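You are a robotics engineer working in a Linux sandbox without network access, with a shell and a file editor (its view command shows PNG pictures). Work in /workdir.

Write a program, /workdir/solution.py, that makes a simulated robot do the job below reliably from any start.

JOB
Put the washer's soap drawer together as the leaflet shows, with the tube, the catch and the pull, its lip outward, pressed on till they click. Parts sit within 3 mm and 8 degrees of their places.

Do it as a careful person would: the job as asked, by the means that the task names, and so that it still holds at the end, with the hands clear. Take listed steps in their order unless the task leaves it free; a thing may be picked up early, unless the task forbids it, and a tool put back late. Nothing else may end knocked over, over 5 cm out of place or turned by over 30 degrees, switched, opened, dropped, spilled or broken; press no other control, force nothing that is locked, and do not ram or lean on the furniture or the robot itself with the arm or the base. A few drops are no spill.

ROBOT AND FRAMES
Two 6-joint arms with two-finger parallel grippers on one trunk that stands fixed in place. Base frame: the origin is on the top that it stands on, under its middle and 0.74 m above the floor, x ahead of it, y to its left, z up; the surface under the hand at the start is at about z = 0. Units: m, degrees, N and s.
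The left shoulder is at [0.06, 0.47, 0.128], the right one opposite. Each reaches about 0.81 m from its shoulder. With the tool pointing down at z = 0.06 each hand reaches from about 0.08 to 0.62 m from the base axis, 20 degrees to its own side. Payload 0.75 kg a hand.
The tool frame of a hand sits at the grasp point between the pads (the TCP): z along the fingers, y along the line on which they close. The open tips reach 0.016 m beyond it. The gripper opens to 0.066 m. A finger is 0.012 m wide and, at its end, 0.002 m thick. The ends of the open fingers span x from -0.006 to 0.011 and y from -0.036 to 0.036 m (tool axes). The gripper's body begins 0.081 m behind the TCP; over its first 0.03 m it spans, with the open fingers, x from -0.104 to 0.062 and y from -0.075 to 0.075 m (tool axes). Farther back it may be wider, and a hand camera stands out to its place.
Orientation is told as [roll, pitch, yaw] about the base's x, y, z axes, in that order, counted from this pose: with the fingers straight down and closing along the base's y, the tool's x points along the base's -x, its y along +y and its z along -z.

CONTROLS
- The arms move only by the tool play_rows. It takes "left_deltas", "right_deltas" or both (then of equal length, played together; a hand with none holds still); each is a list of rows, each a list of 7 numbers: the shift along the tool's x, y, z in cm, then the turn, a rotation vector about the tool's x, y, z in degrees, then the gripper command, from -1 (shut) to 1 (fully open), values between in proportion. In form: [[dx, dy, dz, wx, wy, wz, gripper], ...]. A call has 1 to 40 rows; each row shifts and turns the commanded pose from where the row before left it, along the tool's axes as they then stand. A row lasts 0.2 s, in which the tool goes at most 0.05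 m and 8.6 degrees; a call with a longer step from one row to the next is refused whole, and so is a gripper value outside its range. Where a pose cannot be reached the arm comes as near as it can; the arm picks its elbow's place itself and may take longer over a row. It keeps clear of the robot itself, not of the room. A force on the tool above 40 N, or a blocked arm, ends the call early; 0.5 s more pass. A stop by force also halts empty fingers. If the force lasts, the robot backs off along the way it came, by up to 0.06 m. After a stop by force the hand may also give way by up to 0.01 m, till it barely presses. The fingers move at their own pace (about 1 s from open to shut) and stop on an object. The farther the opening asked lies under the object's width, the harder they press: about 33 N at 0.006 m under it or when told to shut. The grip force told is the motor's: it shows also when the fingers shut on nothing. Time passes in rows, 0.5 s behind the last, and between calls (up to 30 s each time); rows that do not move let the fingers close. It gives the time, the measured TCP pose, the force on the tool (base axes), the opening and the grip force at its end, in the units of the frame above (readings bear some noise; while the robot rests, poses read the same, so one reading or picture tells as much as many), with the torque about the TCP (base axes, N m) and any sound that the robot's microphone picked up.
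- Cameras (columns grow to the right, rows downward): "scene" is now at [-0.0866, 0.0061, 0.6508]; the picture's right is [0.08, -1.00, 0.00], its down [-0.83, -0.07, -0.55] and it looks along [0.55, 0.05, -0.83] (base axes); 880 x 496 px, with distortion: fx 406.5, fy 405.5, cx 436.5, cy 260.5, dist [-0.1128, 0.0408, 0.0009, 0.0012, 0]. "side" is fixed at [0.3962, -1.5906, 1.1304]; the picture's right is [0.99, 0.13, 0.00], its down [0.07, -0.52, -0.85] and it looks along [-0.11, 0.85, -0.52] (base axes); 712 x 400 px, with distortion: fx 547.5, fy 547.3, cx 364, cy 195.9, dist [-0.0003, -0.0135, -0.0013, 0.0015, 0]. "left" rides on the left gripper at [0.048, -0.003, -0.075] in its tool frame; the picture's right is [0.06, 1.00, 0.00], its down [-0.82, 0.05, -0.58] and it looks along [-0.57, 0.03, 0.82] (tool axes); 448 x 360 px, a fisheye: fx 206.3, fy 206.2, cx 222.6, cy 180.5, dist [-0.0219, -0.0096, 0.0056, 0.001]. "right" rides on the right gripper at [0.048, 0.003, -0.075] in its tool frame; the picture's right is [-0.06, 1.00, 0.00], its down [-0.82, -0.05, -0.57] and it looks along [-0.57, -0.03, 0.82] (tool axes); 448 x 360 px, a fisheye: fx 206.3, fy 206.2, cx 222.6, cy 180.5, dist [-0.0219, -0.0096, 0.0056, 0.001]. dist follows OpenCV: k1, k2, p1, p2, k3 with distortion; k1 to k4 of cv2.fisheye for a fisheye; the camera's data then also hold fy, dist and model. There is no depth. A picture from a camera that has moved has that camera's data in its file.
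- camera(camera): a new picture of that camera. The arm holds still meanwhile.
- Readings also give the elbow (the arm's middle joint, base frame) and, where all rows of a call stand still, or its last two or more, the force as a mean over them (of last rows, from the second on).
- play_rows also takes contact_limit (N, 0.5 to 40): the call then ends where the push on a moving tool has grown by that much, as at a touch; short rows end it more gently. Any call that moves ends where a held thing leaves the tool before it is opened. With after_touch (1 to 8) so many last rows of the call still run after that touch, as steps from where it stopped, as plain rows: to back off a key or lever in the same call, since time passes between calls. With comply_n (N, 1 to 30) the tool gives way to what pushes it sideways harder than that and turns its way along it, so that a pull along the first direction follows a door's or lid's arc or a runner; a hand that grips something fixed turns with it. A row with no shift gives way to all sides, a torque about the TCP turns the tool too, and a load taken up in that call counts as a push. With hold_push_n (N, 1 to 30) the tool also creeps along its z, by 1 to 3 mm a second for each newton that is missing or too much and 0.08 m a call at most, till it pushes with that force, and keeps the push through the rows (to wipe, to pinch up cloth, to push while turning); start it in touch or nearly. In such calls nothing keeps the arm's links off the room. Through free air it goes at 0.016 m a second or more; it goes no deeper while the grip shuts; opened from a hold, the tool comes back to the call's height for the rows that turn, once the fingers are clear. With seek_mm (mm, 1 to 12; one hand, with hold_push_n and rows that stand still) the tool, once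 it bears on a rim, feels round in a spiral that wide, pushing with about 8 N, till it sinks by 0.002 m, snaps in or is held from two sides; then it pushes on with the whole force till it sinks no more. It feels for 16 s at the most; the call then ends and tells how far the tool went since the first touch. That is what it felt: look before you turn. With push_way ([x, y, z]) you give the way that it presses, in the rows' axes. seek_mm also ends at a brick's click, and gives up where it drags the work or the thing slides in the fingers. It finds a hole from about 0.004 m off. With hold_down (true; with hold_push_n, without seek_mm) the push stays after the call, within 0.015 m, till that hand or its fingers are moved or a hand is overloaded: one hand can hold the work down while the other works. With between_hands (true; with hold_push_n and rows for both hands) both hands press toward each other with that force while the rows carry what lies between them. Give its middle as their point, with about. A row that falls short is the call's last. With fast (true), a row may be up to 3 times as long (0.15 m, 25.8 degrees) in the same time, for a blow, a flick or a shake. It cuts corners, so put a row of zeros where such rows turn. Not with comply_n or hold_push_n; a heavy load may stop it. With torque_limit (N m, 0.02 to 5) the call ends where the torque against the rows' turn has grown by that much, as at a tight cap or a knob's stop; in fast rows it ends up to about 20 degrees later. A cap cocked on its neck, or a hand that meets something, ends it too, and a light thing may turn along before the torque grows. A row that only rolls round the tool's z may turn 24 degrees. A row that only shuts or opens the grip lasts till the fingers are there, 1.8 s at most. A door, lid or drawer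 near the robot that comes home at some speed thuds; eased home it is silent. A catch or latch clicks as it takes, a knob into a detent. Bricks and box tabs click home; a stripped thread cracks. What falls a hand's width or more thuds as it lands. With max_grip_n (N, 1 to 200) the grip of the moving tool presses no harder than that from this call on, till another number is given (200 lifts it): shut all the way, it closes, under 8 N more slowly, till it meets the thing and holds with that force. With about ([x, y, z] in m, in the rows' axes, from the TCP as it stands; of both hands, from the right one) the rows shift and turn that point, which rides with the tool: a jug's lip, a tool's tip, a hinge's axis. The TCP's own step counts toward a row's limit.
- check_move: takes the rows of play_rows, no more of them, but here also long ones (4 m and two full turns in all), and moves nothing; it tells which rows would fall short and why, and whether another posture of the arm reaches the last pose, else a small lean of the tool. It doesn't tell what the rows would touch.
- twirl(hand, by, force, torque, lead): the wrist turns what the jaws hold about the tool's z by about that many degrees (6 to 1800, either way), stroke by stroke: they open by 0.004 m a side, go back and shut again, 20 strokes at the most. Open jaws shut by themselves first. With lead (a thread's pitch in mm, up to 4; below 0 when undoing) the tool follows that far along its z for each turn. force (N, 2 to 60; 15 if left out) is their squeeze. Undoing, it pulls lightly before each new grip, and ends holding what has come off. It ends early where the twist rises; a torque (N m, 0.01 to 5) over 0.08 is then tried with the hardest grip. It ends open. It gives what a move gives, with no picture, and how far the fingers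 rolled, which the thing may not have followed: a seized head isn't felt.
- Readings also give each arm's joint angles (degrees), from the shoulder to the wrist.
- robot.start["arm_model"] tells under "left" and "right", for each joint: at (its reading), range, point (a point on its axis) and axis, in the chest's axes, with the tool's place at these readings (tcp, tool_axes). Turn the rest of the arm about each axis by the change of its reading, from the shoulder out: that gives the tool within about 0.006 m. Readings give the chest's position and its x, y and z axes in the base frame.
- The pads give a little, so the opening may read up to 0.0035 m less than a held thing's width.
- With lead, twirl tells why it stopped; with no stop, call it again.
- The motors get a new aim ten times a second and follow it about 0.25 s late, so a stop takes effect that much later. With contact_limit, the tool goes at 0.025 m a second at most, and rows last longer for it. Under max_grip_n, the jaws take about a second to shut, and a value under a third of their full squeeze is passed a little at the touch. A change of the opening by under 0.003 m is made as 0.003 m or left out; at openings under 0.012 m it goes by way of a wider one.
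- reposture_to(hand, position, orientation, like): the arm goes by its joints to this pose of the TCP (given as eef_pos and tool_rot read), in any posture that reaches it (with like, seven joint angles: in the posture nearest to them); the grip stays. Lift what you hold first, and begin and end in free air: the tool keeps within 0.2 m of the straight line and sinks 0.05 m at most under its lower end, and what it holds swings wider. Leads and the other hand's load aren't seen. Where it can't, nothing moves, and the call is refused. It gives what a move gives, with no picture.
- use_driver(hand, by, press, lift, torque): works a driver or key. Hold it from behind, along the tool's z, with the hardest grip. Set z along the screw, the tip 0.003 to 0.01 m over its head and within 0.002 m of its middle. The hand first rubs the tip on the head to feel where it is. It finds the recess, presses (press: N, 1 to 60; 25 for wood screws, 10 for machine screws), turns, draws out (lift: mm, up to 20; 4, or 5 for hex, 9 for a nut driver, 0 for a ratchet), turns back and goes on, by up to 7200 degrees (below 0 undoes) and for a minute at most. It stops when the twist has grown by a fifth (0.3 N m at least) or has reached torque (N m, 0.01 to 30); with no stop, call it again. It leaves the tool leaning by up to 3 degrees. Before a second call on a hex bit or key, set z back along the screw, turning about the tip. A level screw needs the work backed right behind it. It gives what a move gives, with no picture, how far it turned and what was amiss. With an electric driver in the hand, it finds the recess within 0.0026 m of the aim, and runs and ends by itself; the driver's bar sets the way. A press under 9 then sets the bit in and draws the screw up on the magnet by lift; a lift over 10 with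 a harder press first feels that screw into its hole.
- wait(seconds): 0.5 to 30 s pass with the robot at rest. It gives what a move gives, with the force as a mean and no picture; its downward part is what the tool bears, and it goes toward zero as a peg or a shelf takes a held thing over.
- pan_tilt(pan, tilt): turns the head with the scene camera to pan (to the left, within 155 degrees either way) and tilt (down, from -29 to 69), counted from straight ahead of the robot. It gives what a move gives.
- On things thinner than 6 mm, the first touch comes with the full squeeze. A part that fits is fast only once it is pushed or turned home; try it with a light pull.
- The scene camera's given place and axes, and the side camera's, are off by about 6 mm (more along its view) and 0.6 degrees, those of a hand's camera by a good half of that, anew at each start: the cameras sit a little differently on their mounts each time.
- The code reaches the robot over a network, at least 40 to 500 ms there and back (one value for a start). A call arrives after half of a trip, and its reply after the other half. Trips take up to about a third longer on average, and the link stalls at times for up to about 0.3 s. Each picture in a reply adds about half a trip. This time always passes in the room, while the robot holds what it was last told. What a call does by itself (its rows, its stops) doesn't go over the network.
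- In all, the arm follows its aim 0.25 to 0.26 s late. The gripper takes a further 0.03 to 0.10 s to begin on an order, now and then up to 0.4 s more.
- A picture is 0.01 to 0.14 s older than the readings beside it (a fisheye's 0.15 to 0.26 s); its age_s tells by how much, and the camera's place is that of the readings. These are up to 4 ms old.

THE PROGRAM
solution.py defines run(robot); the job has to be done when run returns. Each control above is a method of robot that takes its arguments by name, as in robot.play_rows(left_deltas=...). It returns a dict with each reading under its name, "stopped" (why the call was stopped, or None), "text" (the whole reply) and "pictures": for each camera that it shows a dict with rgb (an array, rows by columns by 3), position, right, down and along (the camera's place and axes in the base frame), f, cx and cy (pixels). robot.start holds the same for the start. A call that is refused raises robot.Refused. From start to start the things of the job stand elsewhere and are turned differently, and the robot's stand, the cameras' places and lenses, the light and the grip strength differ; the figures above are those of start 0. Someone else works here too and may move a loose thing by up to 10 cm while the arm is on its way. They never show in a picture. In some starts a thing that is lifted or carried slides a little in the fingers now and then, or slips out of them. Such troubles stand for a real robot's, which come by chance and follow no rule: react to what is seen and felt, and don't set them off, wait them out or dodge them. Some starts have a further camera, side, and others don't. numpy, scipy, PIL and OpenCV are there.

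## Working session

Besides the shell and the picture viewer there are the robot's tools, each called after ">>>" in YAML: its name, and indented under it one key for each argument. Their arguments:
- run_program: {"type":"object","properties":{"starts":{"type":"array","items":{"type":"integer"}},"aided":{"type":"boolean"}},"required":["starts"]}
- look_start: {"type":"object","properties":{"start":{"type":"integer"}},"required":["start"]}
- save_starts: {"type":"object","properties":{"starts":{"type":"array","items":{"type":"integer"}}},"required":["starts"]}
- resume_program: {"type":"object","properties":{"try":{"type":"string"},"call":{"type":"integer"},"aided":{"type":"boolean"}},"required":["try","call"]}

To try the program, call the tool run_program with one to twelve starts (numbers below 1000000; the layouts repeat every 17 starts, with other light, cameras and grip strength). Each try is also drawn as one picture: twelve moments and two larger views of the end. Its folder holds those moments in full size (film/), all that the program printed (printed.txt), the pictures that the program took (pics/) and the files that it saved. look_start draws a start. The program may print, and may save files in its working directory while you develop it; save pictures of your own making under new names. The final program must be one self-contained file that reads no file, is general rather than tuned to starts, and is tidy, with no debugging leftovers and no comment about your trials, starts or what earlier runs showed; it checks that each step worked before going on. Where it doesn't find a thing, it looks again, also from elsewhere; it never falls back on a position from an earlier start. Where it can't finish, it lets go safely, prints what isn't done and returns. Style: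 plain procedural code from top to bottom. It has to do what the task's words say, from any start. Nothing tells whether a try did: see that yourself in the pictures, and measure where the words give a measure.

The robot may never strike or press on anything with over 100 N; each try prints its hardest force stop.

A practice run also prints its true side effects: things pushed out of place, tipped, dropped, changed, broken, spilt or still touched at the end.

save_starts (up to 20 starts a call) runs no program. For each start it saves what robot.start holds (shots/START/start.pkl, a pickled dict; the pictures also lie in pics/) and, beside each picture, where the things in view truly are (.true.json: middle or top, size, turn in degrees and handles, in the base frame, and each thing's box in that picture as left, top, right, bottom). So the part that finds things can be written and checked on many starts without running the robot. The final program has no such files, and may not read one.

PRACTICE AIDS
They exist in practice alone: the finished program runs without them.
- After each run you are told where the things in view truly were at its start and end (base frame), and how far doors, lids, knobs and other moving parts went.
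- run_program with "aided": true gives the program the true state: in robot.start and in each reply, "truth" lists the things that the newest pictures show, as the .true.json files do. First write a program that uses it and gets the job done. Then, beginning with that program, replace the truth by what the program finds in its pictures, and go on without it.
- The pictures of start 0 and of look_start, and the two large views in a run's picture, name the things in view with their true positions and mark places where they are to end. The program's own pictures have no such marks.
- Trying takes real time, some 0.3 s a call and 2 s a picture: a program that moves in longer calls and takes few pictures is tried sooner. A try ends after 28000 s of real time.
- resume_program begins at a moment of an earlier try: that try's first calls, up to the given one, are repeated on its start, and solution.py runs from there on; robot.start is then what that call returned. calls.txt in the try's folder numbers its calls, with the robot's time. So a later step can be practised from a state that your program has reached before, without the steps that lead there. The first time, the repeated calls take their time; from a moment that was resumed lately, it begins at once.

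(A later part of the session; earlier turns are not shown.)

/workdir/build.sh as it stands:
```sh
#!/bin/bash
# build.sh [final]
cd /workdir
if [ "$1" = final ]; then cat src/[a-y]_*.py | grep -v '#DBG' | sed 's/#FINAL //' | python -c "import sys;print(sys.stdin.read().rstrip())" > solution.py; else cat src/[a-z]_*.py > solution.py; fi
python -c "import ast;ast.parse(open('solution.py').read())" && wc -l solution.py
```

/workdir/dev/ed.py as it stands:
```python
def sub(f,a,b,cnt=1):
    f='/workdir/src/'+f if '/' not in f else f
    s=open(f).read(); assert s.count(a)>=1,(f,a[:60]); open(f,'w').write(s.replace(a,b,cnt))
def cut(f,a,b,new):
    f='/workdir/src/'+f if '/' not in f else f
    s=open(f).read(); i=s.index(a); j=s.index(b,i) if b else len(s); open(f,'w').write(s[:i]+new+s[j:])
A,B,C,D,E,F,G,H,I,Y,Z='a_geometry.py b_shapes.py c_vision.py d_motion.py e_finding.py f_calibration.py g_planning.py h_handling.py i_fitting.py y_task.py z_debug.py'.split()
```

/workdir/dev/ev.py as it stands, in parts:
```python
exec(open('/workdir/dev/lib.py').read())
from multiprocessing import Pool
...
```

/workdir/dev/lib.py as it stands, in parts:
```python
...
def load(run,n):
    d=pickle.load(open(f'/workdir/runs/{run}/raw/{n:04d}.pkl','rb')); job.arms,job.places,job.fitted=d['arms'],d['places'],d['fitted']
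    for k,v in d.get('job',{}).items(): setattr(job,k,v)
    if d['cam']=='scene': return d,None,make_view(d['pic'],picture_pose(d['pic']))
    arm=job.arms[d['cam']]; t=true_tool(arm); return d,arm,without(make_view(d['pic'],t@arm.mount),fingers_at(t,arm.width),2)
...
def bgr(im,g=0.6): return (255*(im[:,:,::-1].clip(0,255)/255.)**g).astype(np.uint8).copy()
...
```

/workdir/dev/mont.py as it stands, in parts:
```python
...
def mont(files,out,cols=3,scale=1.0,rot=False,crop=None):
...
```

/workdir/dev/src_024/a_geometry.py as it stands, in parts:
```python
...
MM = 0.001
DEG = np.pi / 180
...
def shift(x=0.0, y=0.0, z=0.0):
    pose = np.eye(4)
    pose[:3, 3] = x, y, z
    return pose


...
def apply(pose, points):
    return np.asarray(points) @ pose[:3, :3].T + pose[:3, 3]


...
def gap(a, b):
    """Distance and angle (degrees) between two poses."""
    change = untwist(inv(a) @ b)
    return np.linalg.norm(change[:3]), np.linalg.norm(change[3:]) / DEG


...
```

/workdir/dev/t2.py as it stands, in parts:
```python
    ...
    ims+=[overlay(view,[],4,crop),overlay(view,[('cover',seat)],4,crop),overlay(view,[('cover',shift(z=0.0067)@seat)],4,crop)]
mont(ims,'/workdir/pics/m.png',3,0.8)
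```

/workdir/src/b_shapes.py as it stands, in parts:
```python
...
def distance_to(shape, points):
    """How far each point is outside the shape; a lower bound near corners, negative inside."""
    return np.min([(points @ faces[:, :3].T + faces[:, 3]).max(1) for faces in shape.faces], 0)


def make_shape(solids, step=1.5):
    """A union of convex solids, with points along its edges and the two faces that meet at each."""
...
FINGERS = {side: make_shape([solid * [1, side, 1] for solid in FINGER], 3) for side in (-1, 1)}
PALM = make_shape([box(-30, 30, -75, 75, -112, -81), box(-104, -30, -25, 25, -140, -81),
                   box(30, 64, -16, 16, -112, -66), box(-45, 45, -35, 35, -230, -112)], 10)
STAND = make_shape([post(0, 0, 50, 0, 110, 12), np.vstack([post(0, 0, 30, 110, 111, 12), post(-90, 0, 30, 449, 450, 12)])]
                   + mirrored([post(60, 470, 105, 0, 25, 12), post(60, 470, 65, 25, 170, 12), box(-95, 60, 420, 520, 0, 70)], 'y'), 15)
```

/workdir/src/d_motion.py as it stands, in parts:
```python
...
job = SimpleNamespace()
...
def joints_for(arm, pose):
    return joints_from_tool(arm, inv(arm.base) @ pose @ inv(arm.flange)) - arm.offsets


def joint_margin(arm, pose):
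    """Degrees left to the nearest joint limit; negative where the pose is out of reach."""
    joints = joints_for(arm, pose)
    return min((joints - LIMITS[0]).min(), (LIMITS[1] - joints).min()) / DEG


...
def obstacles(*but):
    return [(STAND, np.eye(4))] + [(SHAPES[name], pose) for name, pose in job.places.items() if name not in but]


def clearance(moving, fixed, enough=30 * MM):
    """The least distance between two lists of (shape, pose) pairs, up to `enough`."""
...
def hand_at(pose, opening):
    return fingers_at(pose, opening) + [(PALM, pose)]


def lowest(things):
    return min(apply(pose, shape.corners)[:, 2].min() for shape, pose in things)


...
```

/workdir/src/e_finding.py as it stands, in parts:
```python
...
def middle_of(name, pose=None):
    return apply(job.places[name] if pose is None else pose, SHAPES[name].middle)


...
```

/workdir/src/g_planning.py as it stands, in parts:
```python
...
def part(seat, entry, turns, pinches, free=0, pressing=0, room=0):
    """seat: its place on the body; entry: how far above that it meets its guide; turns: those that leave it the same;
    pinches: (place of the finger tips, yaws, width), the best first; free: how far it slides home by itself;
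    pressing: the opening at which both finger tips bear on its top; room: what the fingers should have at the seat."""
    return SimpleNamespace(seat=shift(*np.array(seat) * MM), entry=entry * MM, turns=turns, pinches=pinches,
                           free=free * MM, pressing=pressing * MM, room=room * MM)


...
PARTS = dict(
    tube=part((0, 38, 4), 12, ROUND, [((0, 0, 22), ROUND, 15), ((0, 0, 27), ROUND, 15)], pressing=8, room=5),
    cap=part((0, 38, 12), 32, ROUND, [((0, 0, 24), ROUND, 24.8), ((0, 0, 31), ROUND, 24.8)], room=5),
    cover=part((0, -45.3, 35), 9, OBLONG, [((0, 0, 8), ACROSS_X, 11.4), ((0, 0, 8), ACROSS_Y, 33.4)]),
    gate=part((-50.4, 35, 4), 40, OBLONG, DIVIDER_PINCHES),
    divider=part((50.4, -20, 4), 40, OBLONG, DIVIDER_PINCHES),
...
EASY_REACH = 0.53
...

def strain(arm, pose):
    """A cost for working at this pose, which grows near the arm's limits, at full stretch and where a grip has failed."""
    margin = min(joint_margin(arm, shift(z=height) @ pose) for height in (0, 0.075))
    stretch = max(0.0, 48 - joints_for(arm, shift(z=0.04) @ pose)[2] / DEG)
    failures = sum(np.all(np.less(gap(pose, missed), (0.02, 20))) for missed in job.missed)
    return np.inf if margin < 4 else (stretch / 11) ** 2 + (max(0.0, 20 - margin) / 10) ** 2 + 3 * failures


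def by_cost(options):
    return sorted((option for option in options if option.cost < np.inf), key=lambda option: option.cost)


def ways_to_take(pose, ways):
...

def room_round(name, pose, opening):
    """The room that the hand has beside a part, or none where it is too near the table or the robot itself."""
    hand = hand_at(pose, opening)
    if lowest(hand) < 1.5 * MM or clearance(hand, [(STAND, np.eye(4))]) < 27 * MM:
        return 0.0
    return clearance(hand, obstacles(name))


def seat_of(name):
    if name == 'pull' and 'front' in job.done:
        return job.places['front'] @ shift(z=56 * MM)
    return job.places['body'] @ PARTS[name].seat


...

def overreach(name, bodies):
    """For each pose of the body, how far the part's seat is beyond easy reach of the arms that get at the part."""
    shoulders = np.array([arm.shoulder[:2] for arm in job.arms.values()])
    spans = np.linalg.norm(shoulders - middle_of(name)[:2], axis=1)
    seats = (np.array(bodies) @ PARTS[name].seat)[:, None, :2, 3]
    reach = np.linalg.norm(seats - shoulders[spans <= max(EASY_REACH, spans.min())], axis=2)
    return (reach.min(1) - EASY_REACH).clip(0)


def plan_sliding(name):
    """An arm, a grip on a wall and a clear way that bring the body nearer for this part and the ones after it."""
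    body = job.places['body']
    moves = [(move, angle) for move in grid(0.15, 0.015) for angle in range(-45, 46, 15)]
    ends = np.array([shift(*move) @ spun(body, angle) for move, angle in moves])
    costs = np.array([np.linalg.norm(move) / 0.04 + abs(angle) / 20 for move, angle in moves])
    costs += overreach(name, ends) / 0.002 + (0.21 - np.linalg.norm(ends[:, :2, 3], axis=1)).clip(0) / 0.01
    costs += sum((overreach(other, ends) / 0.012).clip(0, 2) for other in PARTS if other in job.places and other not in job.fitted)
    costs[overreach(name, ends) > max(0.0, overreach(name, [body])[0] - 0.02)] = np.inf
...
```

```bash
cd /workdir; cat > dev/e.py <<'E'
exec(open('/workdir/dev/ed.py').read())
cut(G,"def room_round(","def seat_of(",'''def room_round(name, pose, opening):
    """The room that the hand has beside a part, or none where it is too near the table."""
    hand = hand_at(pose, opening)
    return clearance(hand, obstacles(name)) if lowest(hand) > 1.5 * MM else 0.0


''')
cut(G,"def strain(","def by_cost",'''def strain(arm, pose):
    """A cost for working at this pose, which grows near the arm's limits, near the robot itself and where a grip has failed."""
    margin = min(joint_margin(arm, shift(z=height) @ pose) for height in (0, 0.075))
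    if margin < 4:
        return np.inf
    stretch = 48 - joints_for(arm, shift(z=0.04) @ pose)[2] / DEG
    cramp = 45 - distance_to(STAND, apply(pose, HAND_CORNERS)).min() / MM
    failures = sum(np.all(np.less(gap(pose, missed), (0.02, 20))) for missed in job.missed)
    return np.sum(np.clip([stretch / 11, 2 - margin / 10, cramp / 14], 0, None) ** 2) + 3 * failures


''')
sub(B,"STAND = make_shape(","HAND_CORNERS = np.vstack([PALM.corners, FINGERS[-1].corners - [0, 0.02, 0], FINGERS[1].corners + [0, 0.02, 0]])\nSTAND = make_shape(")
E
python dev/e.py; (OMP_NUM_THREADS=1 timeout 560 python dev/plan.py 0 1 2 3 4 5 6 7 8 > /tmp/p1 2>&1 &  OMP_NUM_THREADS=1 timeout 560 python dev/plan.py 9 10 11 12 13 14 15 16 > /tmp/p2 2>&1; wait); cat /tmp/p1 /tmp/p2 | cut -c1-330
```

```text
0 8s SLIDEl(3,15) 0>-1r3.7 look108 -1>0r0.9 0>1r1.0 tube:rg0s0/0| cap:rg0s0/0| cover:lg2s3/0| gate:lg0s0/0| divider:lg0s0/0| SLIDEl(6,15) cup:rg0s0/1| 0>0r0.1 0>-1r1.6 look108 -1>0r2.0 0>1r1.0 catch:rg1s0/0| sides[30, 30] front:lg1s0/0| sides[1, 1] pull:lg0s0/0|
1 8s 0>0l0.4 0>-1l0.9 look108 -1>0l0.9 0>1l1.3 tube:lg0s0/0| cap:rg0s0/0| cover:rg0s0/0| gate:lg0s0/0| divider:lg1s0/0| cup:rg3s0/0| 0>1r3.4 look108 -1>0r1.6 0>1r1.0 catch:rg0s0/0| sides[42, 30] front:lg0s0/0| sides[1, 1] pull:lg0s0/0|
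2 13s SLIDEl(7,15) 0>1r3.0 look108 -1>0r1.1 0>1r1.2 tube:rg1s0/0| cap:rg1s0/0| cover:lg2s1/0| gate:lg0s0/0| divider:lg0s0/0| cup:rg0s0/0| SLIDEl(8,0) 0>1r1.2 look108 -1>0r1.8 0>1r1.2 catch:rg0s0/0| sides[30, 30] front:lg0s0/4| sides[1, 1] pull:lg0s0/3|
3 7s 0>1r2.2 look108 -1>0r1.0 0>1r2.2 tube:rg0s0/0| cap:rg0s0/0| cover:rg0s0/0| SLIDEr(8,15) gate:lg0s0/0| divider:lg0s0/0| cup:rg1s0/0| 0>1r1.0 look108 -1>0r1.6 0>1r1.0 catch:rg0s0/0| sides[30, 30] SLIDEl(7,45) SLIDEl(2,15) front:lg0s0/1| sides[1, 1] pull:rg0s4/0|
4 5s 0>1r2.0 look108 -1>0r1.4 0>1r1.0 tube:rg0s0/0| cap:rg0s0/0| cover:rg0s0/0| gate:lg0s0/0| SLIDEr(8,45) divider:lg0s0/0| cup:rg0s0/0| 0>1r1.3 look108 -1>0r1.7 0>1r1.1 catch:rg0s0/0| sides[30, 30] front:lg1s0/3| sides[1, 1] pull:lg1s2/2|
5 22s 0>-1r1.2 look108 -1>0r1.3 0>1r1.1 tube:rg0s0/2| cap:rg2s0/1| cover:rg0s0/0| gate:rg1s0/0| divider:lg0s0/0| cup:rg1s0/1| 0>-1r1.8 look108 -1>0r2.0 0>1r1.4 catch:rg1s0/8| sides[30, 30] SLIDEl(6,45) front:lg0s3/0| sides[1, 1] pull:lg0s0/0|
6 7s SLIDEl(9,45) 0>-1r1.4 look108 -1>0r0.9 0>1r1.5 tube:rg0s0/0| cap:rg0s0/0| cover:rg0s0/0| gate:lg1s0/1| divider:lg0s0/0| SLIDEl(8,0) cup:rg0s0/0| 0>1r0.9 look108 -1>0r1.7 0>1r1.3 catch:rg0s0/0| sides[30, 30] SLIDEr(9,30) front:lg0s0/0| sides[1, 1] pull:lg0s0/0|
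7 6s SLIDEl(8,15) 0>-1r1.5 look108 -1>0r1.1 0>1r1.0 tube:rg0s0/0| cap:rg0s0/0| cover:rg0s0/0| gate:lg0s0/0| divider:lg0s0/0| SLIDEl(3,15) cup:rg0s0/0| 0>0r0.1 0>-1r2.4 look108 -1>0r1.6 0>1r1.0 catch:rg1s0/1| sides[30, 30] front:lg0s0/0| sides[1, 1] pull:lg0s0/0|
8 5s 0>1r1.0 look108 -1>0r1.5 0>1r1.0 tube:rg0s0/0| cap:rg0s0/0| cover:rg0s0/0| gate:lg0s0/0| divider:lg0s0/0| cup:rg1s0/0| 0>-1r2.0 look108 -1>0r2.3 0>1r1.7 catch:rg0s0/0| sides[30, 30] SLIDEl(2,30) front:lg0s0/0| sides[13, 13] pull:lg1s0/0|
9 10s 0>1r1.4 look108 -1>0r1.2 0>1r1.2 tube:rg0s0/0| cap:rg0s0/0| cover:rg1s0/0| SLIDEr(8,30) gate:lg1s0/0| divider:lg0s0/0| SLIDEl(5,15) cup:rg0s0/0| 0>1r1.8 look108 -1>0r1.8 0>1r1.0 catch:rg0s0/0| sides[30, 48] SLIDEr(6,45) front:lg0s0/0| sides[1, 1] pull:lg0s0/0|
10 14s 0>-1l1.7 look108 -1>0l5.6 0>0l7.5 0>1l2.2 tube:lg0s0/0| cap:rg0s0/0| cover:rg0s0/0| gate:lg0s0/0| SLIDEr(9,0) divider:lg0s0/0| SLIDEl(5,45) cup:rg0s0/0| SLIDEl(5,15) 0>0r0.1 0>1r1.7 look108 -1>0r1.7 0>1r1.2 catch:rg0s0/0| sides[30, 30] front:lg0s0/3| sides[1, 1] 1>1l0.0 pull:lg0s2/3|
11 5s 0>1r1.3 look108 -1>0r1.2 0>1r2.8 tube:rg0s0/0| cap:rg0s0/0| cover:rg0s0/0| gate:lg0s0/0| divider:lg1s0/0| cup:rg1s0/0| SLIDEl(2,45) 0>0r0.1 0>1r1.7 look108 -1>0r2.1 0>1r1.0 catch:rg0s0/0| sides[30, 30] front:lg1s0/6| sides[1, 1] pull:lg0s0/4|
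12 7s SLIDEl(5,45) 0>0r0.1 0>-1r1.1 look108 -1>0r1.3 0>1r1.3 tube:rg0s0/0| cap:rg0s0/0| SLIDEl(8,15) cover:rg0s0/0| SLIDEr(6,15) gate:lg0s0/0| divider:lg0s0/0| cup:rg1s1/0| 0>-1r0.9 look108 -1>0r1.6 0>1r1.1 catch:rg0s0/0| sides[30, 30] front:lg0s0/0| sides[1, 1] pull:lg0s0/0|
13 9s 0>-1r1.3 look108 -1>0r1.4 0>1r1.2 tube:rg0s0/0| cap:rg0s0/0| cover:rg0s0/0| gate:lg0s0/0| divider:lg1s0/0| cup:rg0s0/0| 0>0l8.4 0>-1l1.9 look108 -1>0l2.5 0>0l3.6 0>1l2.3 catch:lg1s0/0| sides[30, 30] front:lg0s0/0| sides[1, 1] pull:lg0s0/0|
14 7s 0>-1r1.1 look108 -1>0r1.1 0>1r0.9 tube:rg1s0/0| cap:rg1s0/0| SLIDEl(8,15) cover:rg0s0/0| gate:lg0s0/0| divider:lg0s0/0| cup:rg0s0/0| 0>-1r2.7 look108 -1>0r1.9 0>1r1.2 catch:rg1s0/0| sides[30, 30] front:lg0s1/0| sides[13, 1] pull:lg0s0/0|
15 6s 0>-1r1.6 look108 -1>0r1.1 0>1r0.9 tube:rg0s0/0| cap:rg3s1/1| cover:rg0s0/0| gate:lg1s0/0| divider:lg0s0/0| cup:rg0s0/1| 0>1r1.3 look108 -1>0r1.6 0>1r1.1 catch:rg0s0/0| sides[30, 42] SLIDEl(3,45) 1>1l1.1 front:lg0s2/0| sides[1, 1] 1>1l0.1 pull:lg0s0/0|
16 6s 0>-1r1.6 look108 -1>0r1.1 0>1r1.2 tube:rg0s0/0| cap:rg0s0/0| cover:rg0s0/0| SLIDEr(7,0) gate:lg0s0/0| SLIDEr(3,15) divider:lg0s0/1| cup:rg0s0/0| 0>1r1.7 look108 -1>0r1.7 0>1r0.9 catch:rg0s0/0| sides[30, 30] front:lg3s0/1| sides[13, 1] pull:lg1s0/2|
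```

```bash
cd /workdir; cat > dev/e.py <<'E'
exec(open('/workdir/dev/ed.py').read())
cut(G,"def overreach(","def plan_sliding",'''def overreach(name, bodies):
    """For each pose of the body, how far the part's seat is out of easy reach of the arms that get at the part."""
    shoulders = np.array([arm.shoulder[:2] for arm in job.arms.values()])
    spans = np.linalg.norm(shoulders - middle_of(name)[:2], axis=1)
    seats = (np.array(bodies) @ PARTS[name].seat)[:, None, :2, 3]
    reach = np.linalg.norm(seats - shoulders[spans <= max(EASY_REACH, spans.min())], axis=2)
    return np.maximum(reach.min(1) - EASY_REACH, 0.125 - np.linalg.norm(seats[:, 0], axis=1)).clip(0)


''')
E
python dev/e.py; ./build.sh; python dev/plan.py 5 11 | cut -c1-330
```

```text
1896 solution.py
5 9s 0>-1r1.2 look108 -1>0r1.3 0>1r1.1 tube:rg0s0/2| cap:rg2s0/1| cover:rg0s0/0| gate:rg1s0/0| divider:lg0s0/0| cup:rg1s0/1| SLIDEl(6,45) 0>-1r2.1 look108 -1>0r2.0 0>1r0.9 catch:rg0s0/0| sides[30, 30] front:lg0s3/0| sides[1, 1] pull:lg0s0/0|
11 5s 0>1r1.3 look108 -1>0r1.2 0>1r2.8 tube:rg0s0/0| cap:rg0s0/0| cover:rg0s0/0| gate:lg0s0/0| divider:lg1s0/0| cup:rg1s0/0| SLIDEl(3,45) 0>0r0.1 0>1r1.7 look108 -1>0r1.8 0>1r1.4 catch:rg0s0/0| sides[30, 30] front:lg0s0/3| sides[1, 1] pull:lg0s0/3|
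```

>>> run_program:
  starts: [7,9,11,14,15,16,21,22]
  aided: true

```text
start 7: the program ran to its end; ended at 832 s after 430 calls; force stops 0; side effects: none; picture: runs/026_start7/film.png
truly, at the start (base frame, m): soap drawer body middle [0.3, 0.062, 0.022], turned 63.0 degrees; siphon cap middle [0.156, -0.104, 0.022], turned -48.0 degrees; softener cover middle [0.406, -0.13, 0.012], turned -82.0 degrees; liquid gate middle [0.352, 0.271, 0.033], turned -88.0 degrees; soak divider middle [0.406, 0.273, 0.033], turned -88.0 degrees; bleach cup middle [0.239, -0.205, 0.027], turned -87.0 degrees; drawer front middle [0.248, 0.291, 0.032], turned -107.0 degrees; siphon tube middle [0.336, -0.143, 0.008], turned 136.0 degrees; release catch middle [0.401, -0.33, 0.008], turned 112.0 degrees; drawer pull middle [0.228, 0.406, 0.007], turned -178.0 degrees; divider holder middle [0.379, 0.272, 0.011], turned -88.0 degrees; soap drawer leaflet middle [0.6, -0.069, 0.133], turned -96.0 degrees
truly, at the end (base frame, m): 
real 1009 cpu 79 calls 430

start 9: the program ran to its end; ended at 1065 s after 587 calls; force stops 0; side effects: none; picture: runs/026_start9/film.png
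truly, at the start (base frame, m): soap drawer body middle [0.367, -0.059, 0.022], turned 101.0 degrees; siphon cap middle [0.177, -0.043, 0.022], turned 67.0 degrees; softener cover middle [0.04, -0.274, 0.012], turned 35.0 degrees; liquid gate middle [0.354, 0.131, 0.033], turned -93.0 degrees; soak divider middle [0.408, 0.128, 0.033], turned -93.0 degrees; bleach cup middle [0.371, -0.233, 0.027], turned -46.0 degrees; drawer front middle [0.14, 0.097, 0.032], turned -53.0 degrees; siphon tube middle [0.258, -0.282, 0.008], turned -97.0 degrees; release catch middle [0.152, -0.257, 0.008], turned -139.0 degrees; drawer pull middle [0.358, 0.361, 0.007], turned 42.0 degrees; divider holder middle [0.381, 0.129, 0.011], turned -93.0 degrees; soap drawer leaflet middle [0.625, -0.052, 0.133], turned -94.0 degrees
truly, at the end (base frame, m): 
real 1431 cpu 100 calls 587

start 11: the program ran to its end; ended at 752 s after 372 calls; force stops 0; side effects: none; picture: runs/026_start11/film.png
truly, at the start (base frame, m): soap drawer body middle [0.228, 0.014, 0.022], turned -40.0 degrees; siphon cap middle [0.379, -0.172, 0.022], turned 14.0 degrees; softener cover middle [0.253, -0.248, 0.012], turned 99.0 degrees; liquid gate middle [0.271, 0.226, 0.033], turned -89.0 degrees; soak divider middle [0.324, 0.228, 0.033], turned -89.0 degrees; bleach cup middle [0.42, -0.026, 0.027], turned -51.0 degrees; drawer front middle [0.167, 0.234, 0.032], turned -110.0 degrees; siphon tube middle [0.164, -0.161, 0.008], turned -83.0 degrees; release catch middle [0.448, -0.097, 0.008], turned -52.0 degrees; drawer pull middle [0.265, 0.364, 0.007], turned -150.0 degrees; divider holder middle [0.297, 0.227, 0.011], turned -89.0 degrees; soap drawer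 leaflet middle [0.608, -0.103, 0.133], turned -84.0 degrees
truly, at the end (base frame, m): soap drawer body middle [0.235, -0.015, 0.022], turned -84.0 degrees; siphon cap middle [0.35, -0.183, 0.022], turned 10.0 degrees; softener cover middle [0.253, -0.249, 0.012], turned 99.0 degrees; liquid gate middle [0.26, 0.035, 0.062], turned -85.0 degrees; soak divider middle [0.323, 0.226, 0.033], turned -89.0 degrees; bleach cup middle [0.287, -0.058, 0.055], turned -84.0 degrees; drawer front middle [0.1, -0.024, 0.007], turned 99.0 degrees; siphon tube middle [0.157, -0.121, 0.008], turned -171.0 degrees; release catch middle [0.376, -0.182, 0.008], turned -69.0 degrees; drawer pull middle [0.276, 0.347, 0.01], turned -150.0 degrees; divider holder middle [0.296, 0.227, 0.011], turned -89.0 degrees
real 903 cpu 72 calls 372

start 14: the program ran to its end; ended at 1222 s after 580 calls; force stops 0; side effects: none; picture: runs/026_start14/film.png
truly, at the start (base frame, m): soap drawer body middle [0.29, 0.039, 0.022], turned 81.0 degrees; siphon cap middle [0.079, -0.15, 0.022], turned 5.0 degrees; softener cover middle [0.407, -0.202, 0.012], turned 105.0 degrees; liquid gate middle [0.248, 0.181, 0.033], turned -85.0 degrees; soak divider middle [0.302, 0.186, 0.033], turned -85.0 degrees; bleach cup middle [0.289, -0.134, 0.027], turned -74.0 degrees; drawer front middle [0.186, 0.277, 0.032], turned -80.0 degrees; siphon tube middle [0.253, -0.262, 0.008], turned 122.0 degrees; release catch middle [0.21, -0.199, 0.008], turned 138.0 degrees; drawer pull middle [0.122, 0.16, 0.007], turned -174.0 degrees; soap drawer leaflet middle [0.584, -0.051, 0.133], turned -93.0 degrees; divider holder middle [0.275, 0.184, 0.011], turned -85.0 degrees
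truly, at the end (base frame, m): soap drawer body middle [0.228, 0.008, 0.022], turned 98.0 degrees; siphon cap middle [0.195, 0.002, 0.034], turned 62.0 degrees; softener cover middle [0.403, -0.197, 0.012], turned 95.0 degrees; liquid gate middle [0.203, -0.046, 0.019], turned 98.0 degrees; soak divider middle [0.245, 0.058, 0.052], turned -82.0 degrees; bleach cup middle [0.288, -0.132, 0.027], turned -74.0 degrees; drawer front middle [0.32, 0.021, 0.032], turned 98.0 degrees; release catch middle [0.145, -0.004, 0.045], turned -80.0 degrees; drawer pull middle [0.373, 0.011, 0.007], turned -103.0 degrees; divider holder middle [0.273, 0.184, 0.011], turned -85.0 degrees; soap drawer leaflet middle [0.584, -0.051, 0.133], turned -93.0 degrees
real 1649 cpu 55 calls 580

start 15: the program ran to its end; ended at 680 s after 318 calls; force stops 0; side effects: none; picture: runs/026_start15/film.png
truly, at the start (base frame, m): soap drawer body middle [0.26, -0.006, 0.022], turned 86.0 degrees; siphon cap middle [0.043, -0.095, 0.022], turned -35.0 degrees; softener cover middle [0.196, -0.315, 0.012], turned 26.0 degrees; liquid gate middle [0.316, 0.181, 0.033], turned -112.0 degrees; soak divider middle [0.366, 0.161, 0.033], turned -112.0 degrees; bleach cup middle [0.25, -0.171, 0.027], turned 78.0 degrees; drawer front middle [0.125, 0.09, 0.032], turned -94.0 degrees; siphon tube middle [0.281, -0.248, 0.008], turned 174.0 degrees; release catch middle [0.176, -0.172, 0.008], turned 41.0 degrees; drawer pull middle [0.4, 0.299, 0.007], turned -29.0 degrees; divider holder middle [0.341, 0.171, 0.011], turned -112.0 degrees; soap drawer leaflet middle [0.563, -0.05, 0.133], turned -95.0 degrees
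truly, at the end (base frame, m): soap drawer body middle [0.259, -0.006, 0.022], turned 86.0 degrees; siphon cap middle [0.066, -0.063, 0.013], turned -39.0 degrees; softener cover middle [0.309, -0.01, 0.047], turned 86.0 degrees; liquid gate middle [0.315, 0.195, 0.033], turned -112.0 degrees; soak divider middle [0.302, 0.041, 0.019], turned -96.0 degrees; bleach cup middle [0.248, -0.178, 0.027], turned 73.0 degrees; drawer front middle [0.392, -0.018, 0.007], turned -94.0 degrees; siphon tube middle [0.239, -0.226, 0.008], turned -143.0 degrees; release catch middle [0.176, -0.172, 0.008], turned 41.0 degrees; drawer pull middle [0.378, 0.263, 0.007], turned -41.0 degrees; divider holder middle [0.338, 0.173, 0.011], turned -112.0 degrees; soap drawer leaflet middle [0.563, -0.05, 0.133], turned -95.0 degrees
real 824 cpu 86 calls 318

start 16: the program ran to its end; ended at 1206 s after 641 calls; force stops 0; side effects: none; picture: runs/026_start16/film.png
truly, at the start (base frame, m): soap drawer body middle [0.276, -0.081, 0.022], turned -104.0 degrees; siphon cap middle [0.276, -0.255, 0.022], turned -114.0 degrees; softener cover middle [0.341, -0.36, 0.012], turned -48.0 degrees; liquid gate middle [0.34, 0.131, 0.033], turned -86.0 degrees; soak divider middle [0.394, 0.135, 0.033], turned -86.0 degrees; bleach cup middle [0.362, -0.272, 0.027], turned -150.0 degrees; drawer front middle [0.211, 0.133, 0.032], turned -52.0 degrees; siphon tube middle [0.218, -0.253, 0.008], turned -42.0 degrees; release catch middle [0.296, -0.486, 0.008], turned 43.0 degrees; drawer pull middle [0.381, 0.292, 0.007], turned -124.0 degrees; divider holder middle [0.367, 0.133, 0.011], turned -86.0 degrees; soap drawer leaflet middle [0.58, -0.016, 0.133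], turned -81.0 degrees
truly, at the end (base frame, m): soap drawer body middle [0.214, -0.06, 0.022], turned -117.0 degrees; siphon cap middle [0.274, -0.255, 0.022], turned -116.0 degrees; softener cover middle [0.334, -0.358, 0.012], turned -43.0 degrees; liquid gate middle [0.337, 0.086, 0.035], turned -84.0 degrees; soak divider middle [0.17, -0.093, 0.032], turned -117.0 degrees; bleach cup middle [0.236, -0.124, 0.055], turned -117.0 degrees; drawer front middle [0.132, -0.018, 0.032], turned -117.0 degrees; siphon tube middle [0.244, -0.075, 0.024], turned -61.0 degrees; release catch middle [0.289, -0.098, 0.045], turned 62.0 degrees; drawer pull middle [0.064, 0.085, 0.007], turned 41.0 degrees; divider holder middle [0.366, 0.133, 0.011], turned -86.0 degrees; soap drawer leaflet middle [0.58, -0.016, 0.133], turned -81.0 degrees
real 1686 cpu 70 calls 641

start 21: the program ran to its end; ended at 772 s after 338 calls; force stops 0; side effects: none; picture: runs/026_start21/film.png
truly, at the start (base frame, m): soap drawer body middle [0.188, -0.068, 0.022], turned -61.0 degrees; siphon cap middle [0.342, 0.0, 0.022], turned -118.0 degrees; softener cover middle [0.121, -0.274, 0.012], turned 82.0 degrees; liquid gate middle [0.251, 0.137, 0.033], turned -85.0 degrees; soak divider middle [0.304, 0.142, 0.033], turned -85.0 degrees; bleach cup middle [0.417, -0.073, 0.027], turned -37.0 degrees; drawer front middle [0.183, 0.251, 0.032], turned -85.0 degrees; siphon tube middle [0.251, -0.223, 0.008], turned 40.0 degrees; release catch middle [0.374, -0.225, 0.008], turned 25.0 degrees; drawer pull middle [-0.021, 0.167, 0.007], turned 62.0 degrees; divider holder middle [0.278, 0.14, 0.011], turned -85.0 degrees; soap drawer leaflet middle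 [0.578, -0.053, 0.133], turned -91.0 degrees
truly, at the end (base frame, m): soap drawer body middle [0.219, 0.001, 0.022], turned -105.0 degrees; siphon cap middle [0.348, 0.007, 0.022], turned -117.0 degrees; softener cover middle [0.172, 0.014, 0.047], turned 75.0 degrees; liquid gate middle [0.25, 0.151, 0.033], turned -83.0 degrees; soak divider middle [0.308, 0.141, 0.033], turned -83.0 degrees; bleach cup middle [0.415, -0.058, 0.027], turned -31.0 degrees; drawer front middle [0.183, 0.253, 0.032], turned -85.0 degrees; siphon tube middle [0.251, -0.008, 0.025], turned -33.0 degrees; release catch middle [0.374, -0.223, 0.008], turned 26.0 degrees; drawer pull middle [0.02, 0.147, 0.007], turned 71.0 degrees; divider holder middle [0.278, 0.14, 0.011], turned -83.0 degrees
real 880 cpu 53 calls 338

start 22: the program ran to its end; ended at 761 s after 394 calls; force stops 0; side effects: none; picture: runs/026_start22/film.png
truly, at the start (base frame, m): soap drawer body middle [0.154, -0.039, 0.022], turned 93.0 degrees; siphon cap middle [0.053, -0.205, 0.022], turned 111.0 degrees; softener cover middle [0.271, -0.246, 0.012], turned -110.0 degrees; liquid gate middle [0.283, 0.039, 0.033], turned -90.0 degrees; soak divider middle [0.336, 0.039, 0.033], turned -90.0 degrees; bleach cup middle [0.392, -0.321, 0.027], turned -67.0 degrees; drawer front middle [0.059, 0.146, 0.032], turned -85.0 degrees; siphon tube middle [0.182, -0.226, 0.008], turned 109.0 degrees; release catch middle [0.04, -0.289, 0.008], turned -68.0 degrees; drawer pull middle [0.241, 0.275, 0.007], turned -117.0 degrees; soap drawer leaflet middle [0.5, 0.067, 0.133], turned -91.0 degrees
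truly, at the end (base frame, m): soap drawer body middle [0.176, -0.161, 0.022], turned 107.0 degrees; siphon cap middle [0.064, -0.198, 0.012], turned 133.0 degrees; softener cover middle [0.222, -0.148, 0.05], turned -73.0 degrees; liquid gate middle [0.16, -0.216, 0.052], turned -73.0 degrees; soak divider middle [0.354, 0.22, 0.004], turned 180.0 degrees; bleach cup middle [0.386, -0.32, 0.027], turned -67.0 degrees; drawer front middle [0.059, 0.146, 0.032], turned -85.0 degrees; siphon tube middle [0.143, -0.171, 0.024], turned 45.0 degrees; release catch middle [0.04, -0.289, 0.008], turned -68.0 degrees; drawer pull middle [0.241, 0.275, 0.007], turned -117.0 degrees; divider holder middle [0.308, 0.04, 0.011], turned -90.0 degrees
real 1005 cpu 102 calls 394
```

```bash
cd /workdir; for r in runs/026*; do echo "== $r"; grep -E "DROPPED|SETBACK|Error" $r/notes.txt | sed 's/  */ /g; s/\[ /[/g; s/ body \[.*//; s/^\[[0-9]* [0-9]*s\] //; s/DROPPED //' | cut -c1-140; done; grep -h "let go" runs/026*/notes.txt | awk '{print $(NF-1)-$NF}' | sort -n | awk '{a[NR]=$1}END{print "letgo short",a[1],a[int(NR/2)],a[NR-1],a[NR]}'; grep -h "run up" runs/026*/notes.txt | sed 's/.*\[//; s/\]//' | awk '{print $3}' | sort -n | awk '{a[NR]=$1}END{print "fz",a[1],a[int(NR/2)],a[int(NR*0.99)],a[NR]}'; grep -h "settle" runs/026*/notes.txt | awk '{print $NF}' | sort -n | tail -5
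```

```text
== runs/026_start11
tube [97, 99, 101, 103] [54.36 -173.63 36.97] TRUE [42.81 -122.6 ] z[-0.003, 0.019] tilt 90 yaw 192.0
cap [121, 123, 125, 127] [234.83 -40.21 33.19] TRUE [231.35 -28.37] z[0.0, 0.044] tilt 0 yaw 55.0
cover [144, 146, 148, 150] [188.8 -179.98 41.06] TRUE [188.2 -180.75] z[0.0, 0.024] tilt 0 yaw 139.0
gate [174, 176, 178, 180] [-51.46 34.34 55.54] TRUE [-47.09 34.32] z[0.031, 0.094] tilt 9 yaw 0.0
divider [202, 204, 206, 208] [-66.64 231.24 39.36] TRUE [-63.5 228.12] z[0.005, 0.061] tilt 5 yaw -49.0
cup [233, 235, 237, 239] [53.11 50.48 57.22] TRUE [48.23 52.96] z[0.02, 0.091] tilt 49 yaw 0.0
SETBACK the catch is not where it was
front [340, 342, 344, 346] [-0.55 -89.16 50.97] TRUE [-5.16 -130.55] z[0.0, 0.014] tilt 90 yaw 183.0
pull [366, 368, 370, 372] [-380.24 65.84 32.9 ] TRUE [-355.73 83.26] z[0.0, 0.02] tilt 90 yaw -66.0
== runs/026_start14
cap [145, 147, 149, 151] [-1.76 37.82 61.74] TRUE [-1.37 38.86] z[0.012, 0.056] tilt 0 yaw -36.0
cover [185, 187, 189, 191] [-227.84 -149.94 35.74] TRUE [-223.44 -141.21] z[0.0, 0.024] tilt 0 yaw -2.0
gate [215, 217, 219, 221] [-49.02 36.01 55.92] TRUE [-49.44 36.92] z[0.0, 0.038] tilt 92 yaw -1.0
divider [244, 246, 248, 250] [51.33 -18.21 54.19] TRUE [47.68 -17.32] z[0.02, 0.085] tilt 69 yaw -159.0
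cup [268, 270, 272, 274] [-148.37 -40.84 26.54] TRUE [-145.9 -34.86] z[0.0, 0.054] tilt 0 yaw -171.0
catch [324, 326, 328, 330] [-0.12 85.6 54.66] TRUE [0.19 88.25] z[0.035, 0.055] tilt 0 yaw -178.0
pull [574, 576, 578, 580] [-0.8 -85.6 79.76] TRUE [-17.21 -139.36] z[0.0, 0.014] tilt 0 yaw -201.0
== runs/026_start15
tube [98, 100, 102, 104] [-254.31 -32.32 37.35] TRUE [-213.46 3.76] z[-0.002, 0.019] tilt 90 yaw -52.0
cap [121, 123, 126, 128] [-105.04 213.67 33.37] TRUE [-70.39 194.2 ] z[-0.001, 0.026] tilt 90 yaw -125.0
cover [150, 152, 154, 156] [-0.67 -46.15 56.06] TRUE [-0.57 -44.51] z[0.035, 0.059] tilt 0 yaw 0.0
gate [174, 176, 178, 180] [194.75 -33.26 39.07] TRUE [203.56 -39.26] z[0.005, 0.061] tilt 0 yaw -198.0
divider [202, 204, 206, 208] [50.17 -18.03 55.13] TRUE [49.89 -34.97] z[0.0, 0.037] tilt 90 yaw -182.0
cup [226, 228, 230, 232] [-165.26 1.49 35.2 ] TRUE [-169.77 9.82] z[0.0, 0.054] tilt 0 yaw -9.0
SETBACK the hand is held up on its way down
front [286, 288, 290, 292] [1.35 -82.97 57.24] TRUE [-2.69 -128.86] z[0.0, 0.014] tilt 90 yaw -180.0
pull [312, 314, 316, 318] [311.9 -109.89 32.58] TRUE [276.65 -95.3 ] z[0.0, 0.014] tilt 180 yaw -127.0
== runs/026_start16
cap [139, 141, 143, 145] [168.82 46.59 34.49] TRUE [170.29 45.05] z[0.0, 0.044] tilt 0 yaw -12.0
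cover [162, 164, 166, 168] [254.44 139.43 37.07] TRUE [255.96 135.46] z[0.0, 0.024] tilt 0 yaw 62.0
gate [202, 204, 206, 208] [-211.81 75.02 37.58] TRUE [-213.63 80.21] z[0.005, 0.061] tilt 5 yaw 18.0
divider [249, 251, 253, 255] [51.32 -21.54 57.86] TRUE [49.8 -19.19] z[0.004, 0.06] tilt 1 yaw 0.0
cup [277, 279, 281, 283] [51.57 52.85 55.58] TRUE [48.12 51.91] z[0.02, 0.09] tilt 50 yaw 0.0
catch [327, 329, 331, 333] [1.73 90.8 61.64] TRUE [-0.41 87.89] z[0.035, 0.055] tilt 0 yaw 178.0
pull [635, 637, 639, 641] [0.76 -86.21 83.14] TRUE [-61.1 -194.83] z[0.0, 0.014] tilt 180 yaw 158.0
== runs/026_start21
tube [102, 104, 106, 108] [1.29 39.98 34.33] TRUE [0.07 37.77] z[0.005, 0.045] tilt 0 yaw 73.0
cap [124, 126, 128, 130] [13. 171.76 26.9 ] TRUE [11.97 180.95] z[0.0, 0.044] tilt 0 yaw -56.0
cover [151, 153, 155, 157] [0.78 -44.88 61.73] TRUE [0.14 -44.59] z[0.035, 0.059] tilt 0 yaw 181.0
gate [175, 177, 179, 181] [-150.72 157.98 36.47] TRUE [-163.42 161.55] z[0.005, 0.061] tilt 5 yaw -24.0
divider [216, 218, 220, 222] [-161.34 52.18 37.69] TRUE [-158.26 54.38] z[0.005, 0.061] tilt 5 yaw 22.0
cup [240, 242, 244, 246] [15.22 215.71 29.04] TRUE [15.54 205.52] z[0.0, 0.054] tilt 0 yaw 74.0
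SETBACK the hand is held up on its way down
front [306, 308, 310, 312] [-233.77 -93.11 31.66] TRUE [-234.1 -95.35] z[0.0, 0.063] tilt 0 yaw 20.0
pull [332, 334, 336, 338] [-101.15 -273.23 31.58] TRUE [-89.52 -225.36] z[0.0, 0.014] tilt 180 yaw 176.0
== runs/026_start22
cap [142, 144, 146, 148] [-160.96 114.25 36.89] TRUE [-132.21 99.7 ] z[-0.005, 0.03] tilt 90 yaw 59.0
cover [169, 171, 173, 175] [-1.84 -47.59 61.79] TRUE [0.69 -39.45] z[0.035, 0.066] tilt 7 yaw -180.0
gate [215, 217, 219, 221] [-53.99 35.01 63.4 ] TRUE [-46.96 35.74] z[0.02, 0.084] tilt 69 yaw -180.0
divider [240, 242, 244, 246] [-3.74 -195.33 35.8 ] TRUE [158.92 -265.62] z[-0.005, 0.014] tilt 84 yaw 73.0
cup [292, 294, 296, 298] [-215.33 -159.4 33.87] TRUE [-213.45 -149.69] z[0.0, 0.054] tilt 0 yaw -174.0
SETBACK the hand is held up on its way down
SETBACK the hand is held up on its way down
SETBACK the hand is held up on its way down
== runs/026_start7
tube [121, 123, 125, 127] [-171.53 -129.21 31.77] TRUE [-172.88 -126.36] z[0.031, 0.072] tilt 180 yaw -110.0
cap [144, 146, 148, 150] [-148.1 46.73 33.73] TRUE [-146.09 49.97] z[0.0, 0.044] tilt 0 yaw -128.0
cover [179, 181, 183, 185] [-0.64 -45.5 56.82] TRUE [-128.28 -200.75] z[0.0, 0.024] tilt 0 yaw -162.0
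gate [206, 208, 210, 212] [258.08 -73.14 38.05] TRUE [257.25 -77.93] z[0.005, 0.061] tilt 2 yaw -168.0
divider [233, 235, 237, 239] [50.75 -17.84 61.17] TRUE [268.6 -130.77] z[0.005, 0.061] tilt 2 yaw -168.0
cup [278, 280, 282, 284] [44.37 52.03 58.2 ] TRUE [-231.14 -49.31] z[0.0, 0.054] tilt 0 yaw -167.0
catch [367, 369, 371, 373] [0.94 86.49 57.08] TRUE [-326.11 -230.55] z[0.0, 0.015] tilt 90 yaw 32.0
front [399, 401, 403, 405] [-0.15 -85.94 51.98] TRUE [258.89 27.96] z[0.0, 0.063] tilt 0 yaw -187.0
pull [424, 426, 428, 430] [404.26 -44.5 35.12] TRUE [368.67 67.62] z[0.0, 0.014] tilt 0 yaw -258.0
== runs/026_start9
cap [144, 146, 148, 150] [50.31 189.44 32.05] TRUE [46.2 197.56] z[0.0, 0.044] tilt 0 yaw -40.0
cover [167, 169, 171, 173] [-149.49 367.77 39.12] TRUE [-160.16 369. ] z[0.0, 0.024] tilt 0 yaw -60.0
gate [213, 215, 217, 219] [-49.41 36.15 56.05] TRUE [-49.96 36.1 ] z[0.022, 0.091] tilt 58 yaw -180.0
divider [237, 239, 241, 243] [153.85 -47.2 37.24] TRUE [109.76 -62.26] z[-0.006, 0.061] tilt 116 yaw 20.0
SETBACK the cup is not where it was
catch [313, 315, 317, 319] [-167.01 142.46 35.79] TRUE [-168.37 141.03] z[0.035, 0.055] tilt 180 yaw -247.0
pull [581, 583, 585, 587] [2.71 -429.41 35.3 ] TRUE [424.25 -8.16] z[0.0, 0.014] tilt 0 yaw -45.0
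letgo short -0.2 0 0.5 0.6
fz -1.1 0.9 2.4 29.9
12.70
12.90
13.20
14.20
14.30
```

```bash
cd /workdir; for r in 15 21 22; do echo "== $r"; grep -B7 -m1 -E "SETBACK" runs/026_start$r/notes.txt | sed 's/  */ /g; s/\[ /[/g' | cut -c1-220; grep -E "MOVE|PLAN" runs/026_start$r/notes.txt | grep catch | cut -c1-200; done; for r in 11 9; do echo "== $r"; grep -B4 -m1 -E "SETBACK" runs/026_start$r/notes.txt | sed 's/  */ /g; s/\[ /[/g' | cut -c1-220; done; grep -h "settle" runs/026*/notes.txt | awk '$NF>9' | cut -c1-200
```

```text
== 15
[236 504s] locate catch [0.09 0.04 -0.01] [164.76 -160.96 7.02] 39.58 [0.69 0.88] 1.00
[236 504s] shown 50 sight catch 0.83
[236 504s] travel right [176.97 -175.75 51.61] room 18.27 16.27 0.10 30
[238 512s] locate catch [-0.17 0.13 1.11] [164.59 -160.83 8.13] 41.13 [0.73 0.85 0.52 0.82] 0.91
[238 512s] locate catch [-0.03 0.13 1.18] [164.73 -160.84 8.19] 40.51 [0.73 0.85 0.51 0.82] 0.91
[238 512s] shown 51 sight catch 0.76
[240 515s] run up [-0.43 1.92 1.34 -2.43 -1.03 1.72] [-2.3 -1.5 29.9]
[240 515s] SETBACK the hand is held up on its way down
[234 501s] MOVE catch right 1.26 [ 0.17 -0.16  0.  ] [  41.15   22.16  125.34   63.16   51.51 -140.18] [ 96.41  29.38 112.58 -47.93  63.04 -44.2 ]
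== 21
[259 593s] gripped catch 25.20 25.81 [0.02 -0.45 0.32 0.08 -0.09 -0.14]
[261 595s] shown 54 hold catch 1.00
[261 595s] hold catch [-0.5 -0.17 0.88 0.08 -1.24 0.05] 25.20 1.00 0.56
[261 595s] travel right [369.84 -207.68 59.21] room 30.00 19.43 0.10 21
[263 602s] shown 55 hold catch 0.43
[263 602s] hold catch [0.33 -0.06 -3.4 0.04 -1.66 0.32] 25.20 0.43 0.42
[264 605s] run up [0.1 2.08 0.9 0.11 -0.13 0.67] [-1.5 -3.3 24.3]
[264 605s] SETBACK the hand is held up on its way down
[248 570s] MOVE catch right 1.28 [ 0.37 -0.22  0.  ] [  16.97   36.04  100.26   49.87   62.38 -128.01] [ 52.64  54.66  65.07 -27.07  97.26 -31.15]
== 22
[302 569s] travel right [33.57 -296.74 51.54] room 16.36 16.34 0.14 33
[303 577s] REPLY play_rows ["right hand out of reach, approached as far as the arm can: row 31 (row 31: the arm would meet the robot's body; short by 0.022 m and 0.0 degrees)"]
[304 577s] locate catch [-0.16 0.71 -0.64] [32.94 -296.22 6.29] 110.59 [0.69 0.97 0.85 0.96] 1.00
[304 577s] locate catch [-0.17 0.71 -0.63] [32.93 -296.22 6.3 ] 110.60 [0.69 0.96 0.85 0.96] 1.00
[304 577s] shown 59 sight catch 0.89
[306 579s] REPLY play_rows ["right hand out of reach, approached as far as the arm can: row 1 (row 1: the arm would meet the robot's body; short by 0.019 m and 2.0 degrees)"]
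[306 579s] run up [-0.1 10.64 2.96 -2.52 -11.94 9.44] [-0.7 0.2 1. ]
[306 579s] SETBACK the hand is held up on its way down
[300 564s] MOVE catch right 5.68 [ 0.29 -0.28  0.02] [140.01  10.66 142.24 -39.95  62.95 150.07] [22.39 39.55 92.52 27.29 89.05 19.84]
== 11
[292 581s] travel right [361.43 -182.06 52. ] room 18.50 16.50 0.10 34
[294 589s] locate catch [6.57 -0.81 -0.4 ] [367.51 -183.05 6.99] 108.44 [-0. 0.32 0.15 0.36] 0.31
[294 589s] locate catch [7.4 -0.66 -0.84] [368.34 -182.9 6.55] 108.67 [-0. 0.31 0.15 0.35] 0.28
[294 589s] shown 57 sight catch 0.23
[294 589s] SETBACK the catch is not where it was
== 9
[265 538s] travel right [388.02 -229.57 111.53] room 30.00 20.00 0 10
[267 542s] locate cup [18.91 -26.36 0.01] [405.57 -258.74 0.03] 132.40 [0.09 0.25] 0.33
[267 542s] locate cup [15.62 -29.35 0.01] [402.28 -261.73 0.02] 132.33 [0.11 0.27] 0.32
[267 542s] shown 51 sight cup 0.21
[267 542s] SETBACK the cup is not where it was
[450 882s] settle [ 0.4  1.  -8.1] [-0.2  0.5 -5.7] [-0.5  0.6 -3.5] [-1.6  0.8 -3. ] [-1.7  0.6 -2.6] [-1.8  0.7 -2.6] [-2.   0.8 -2.5] [-2.1  0.9 -2.5] [-2.1  0.9 -2.5] 12.20
[459 893s] settle [ 1.1 -0.5 -6. ] [-0.2 -0.6 -3.8] [-0.7 -0.4 -3.6] [-2.1 -0.4 -3.2] [-2.4 -0.4 -2.7] [-2.6 -0.3 -2.7] [-2.7 -0.2 -2.7] [-2.8 -0.1 -2.7] [-2.9 -0.1 -2.7] 12.70
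[501 953s] settle [ -1.2   2.5 -10. ] [-1.5 -1.5 -7.4] [-0.5 -1.7 -4.4] [-0.6 -1.7 -3.2] [-1.6 -1.5 -2.2] [-2.  -1.4 -2.1] [-2.  -1.4 -2.1] [-2.1 -1.1 -2.1] [-2.2 -1.1 -2. ] 11.70
[518 977s] settle [-0.4  1.4 -8.7] [-0.1 -0.6 -5. ] [-1.4 -0.3 -4.1] [-1.3 -0.4 -2.7] [-1.4 -0.5 -2.8] [-1.5 -0.3 -2.7] [-1.6 -0.3 -2.7] [-1.8 -0.2 -2.7] [-1.9 -0.1 -2.6] 14.20
[551 1038s] settle [ -0.7   1.7 -10.7] [ -0.9   1.7 -10.7] [ -1.2   1.7 -10.8] [ -2.3   1.6 -10.7] 14.30
[556 1045s] settle [ -1.    2.2 -10.4] [ -1.2   2.2 -10.4] [ -1.6   2.1 -10.5] [ -2.    1.8 -10.8] [ -2.6   1.5 -11. ] 12.20
[67 163s] settle [-2.   0.7 -6.7] [-0.9  0.7 -5.1] [-0.   0.1 -4.1] [-0.   0.1 -4. ] [-0.   0.1 -4. ] 12.90
[261 494s] settle [ 0.7  1.7 -7. ] [ 0.6  0.7 -4.8] [ 0.7 -0.5 -3.4] [ 0.1 -0.9 -3.1] [ 0.1 -1.2 -2.7] [-0.5 -1.2 -2.3] [-0.7 -1.2 -2.2] [-0.6 -1.5 -1.8] [-0.7 -1.5 -1.8] 12.70
[463 874s] settle [  0.2   1.8 -10.1] [-0.2  1.5 -6.2] [-0.8  0.8 -4.3] [-1.   0.1 -3. ] [-1.  0. -3.] [-1.  0. -3.] [-1.  -0.1 -3. ] [-1.1 -0.1 -2.9] 13.20
```

```bash
cd /workdir; cat > dev/t.py <<'E'
exec(open('/workdir/dev/lib.py').read())
ims=[]
for r,ns in ((11,(176,180)),(11,(235,239)),(14,(217,221)),(14,(246,250)),(15,(204,208)),(22,(171,175)),(22,(217,221)),(9,(215,219)),(9,(239,243))):
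    for n in ns:
        d,arm,v=load(f'026_start{r}',n); im=bgr(v.lens['rgb'],0.8)[::-1,::-1][150:345,94:354].copy(); cv2.putText(im,f'{r} {n}',(3,14),0,0.5,(0,255,255),1); ims.append(im)
mont(ims,'/workdir/pics/m.png',6,1.05)
E
python dev/t.py
```

```text
(no output)
```

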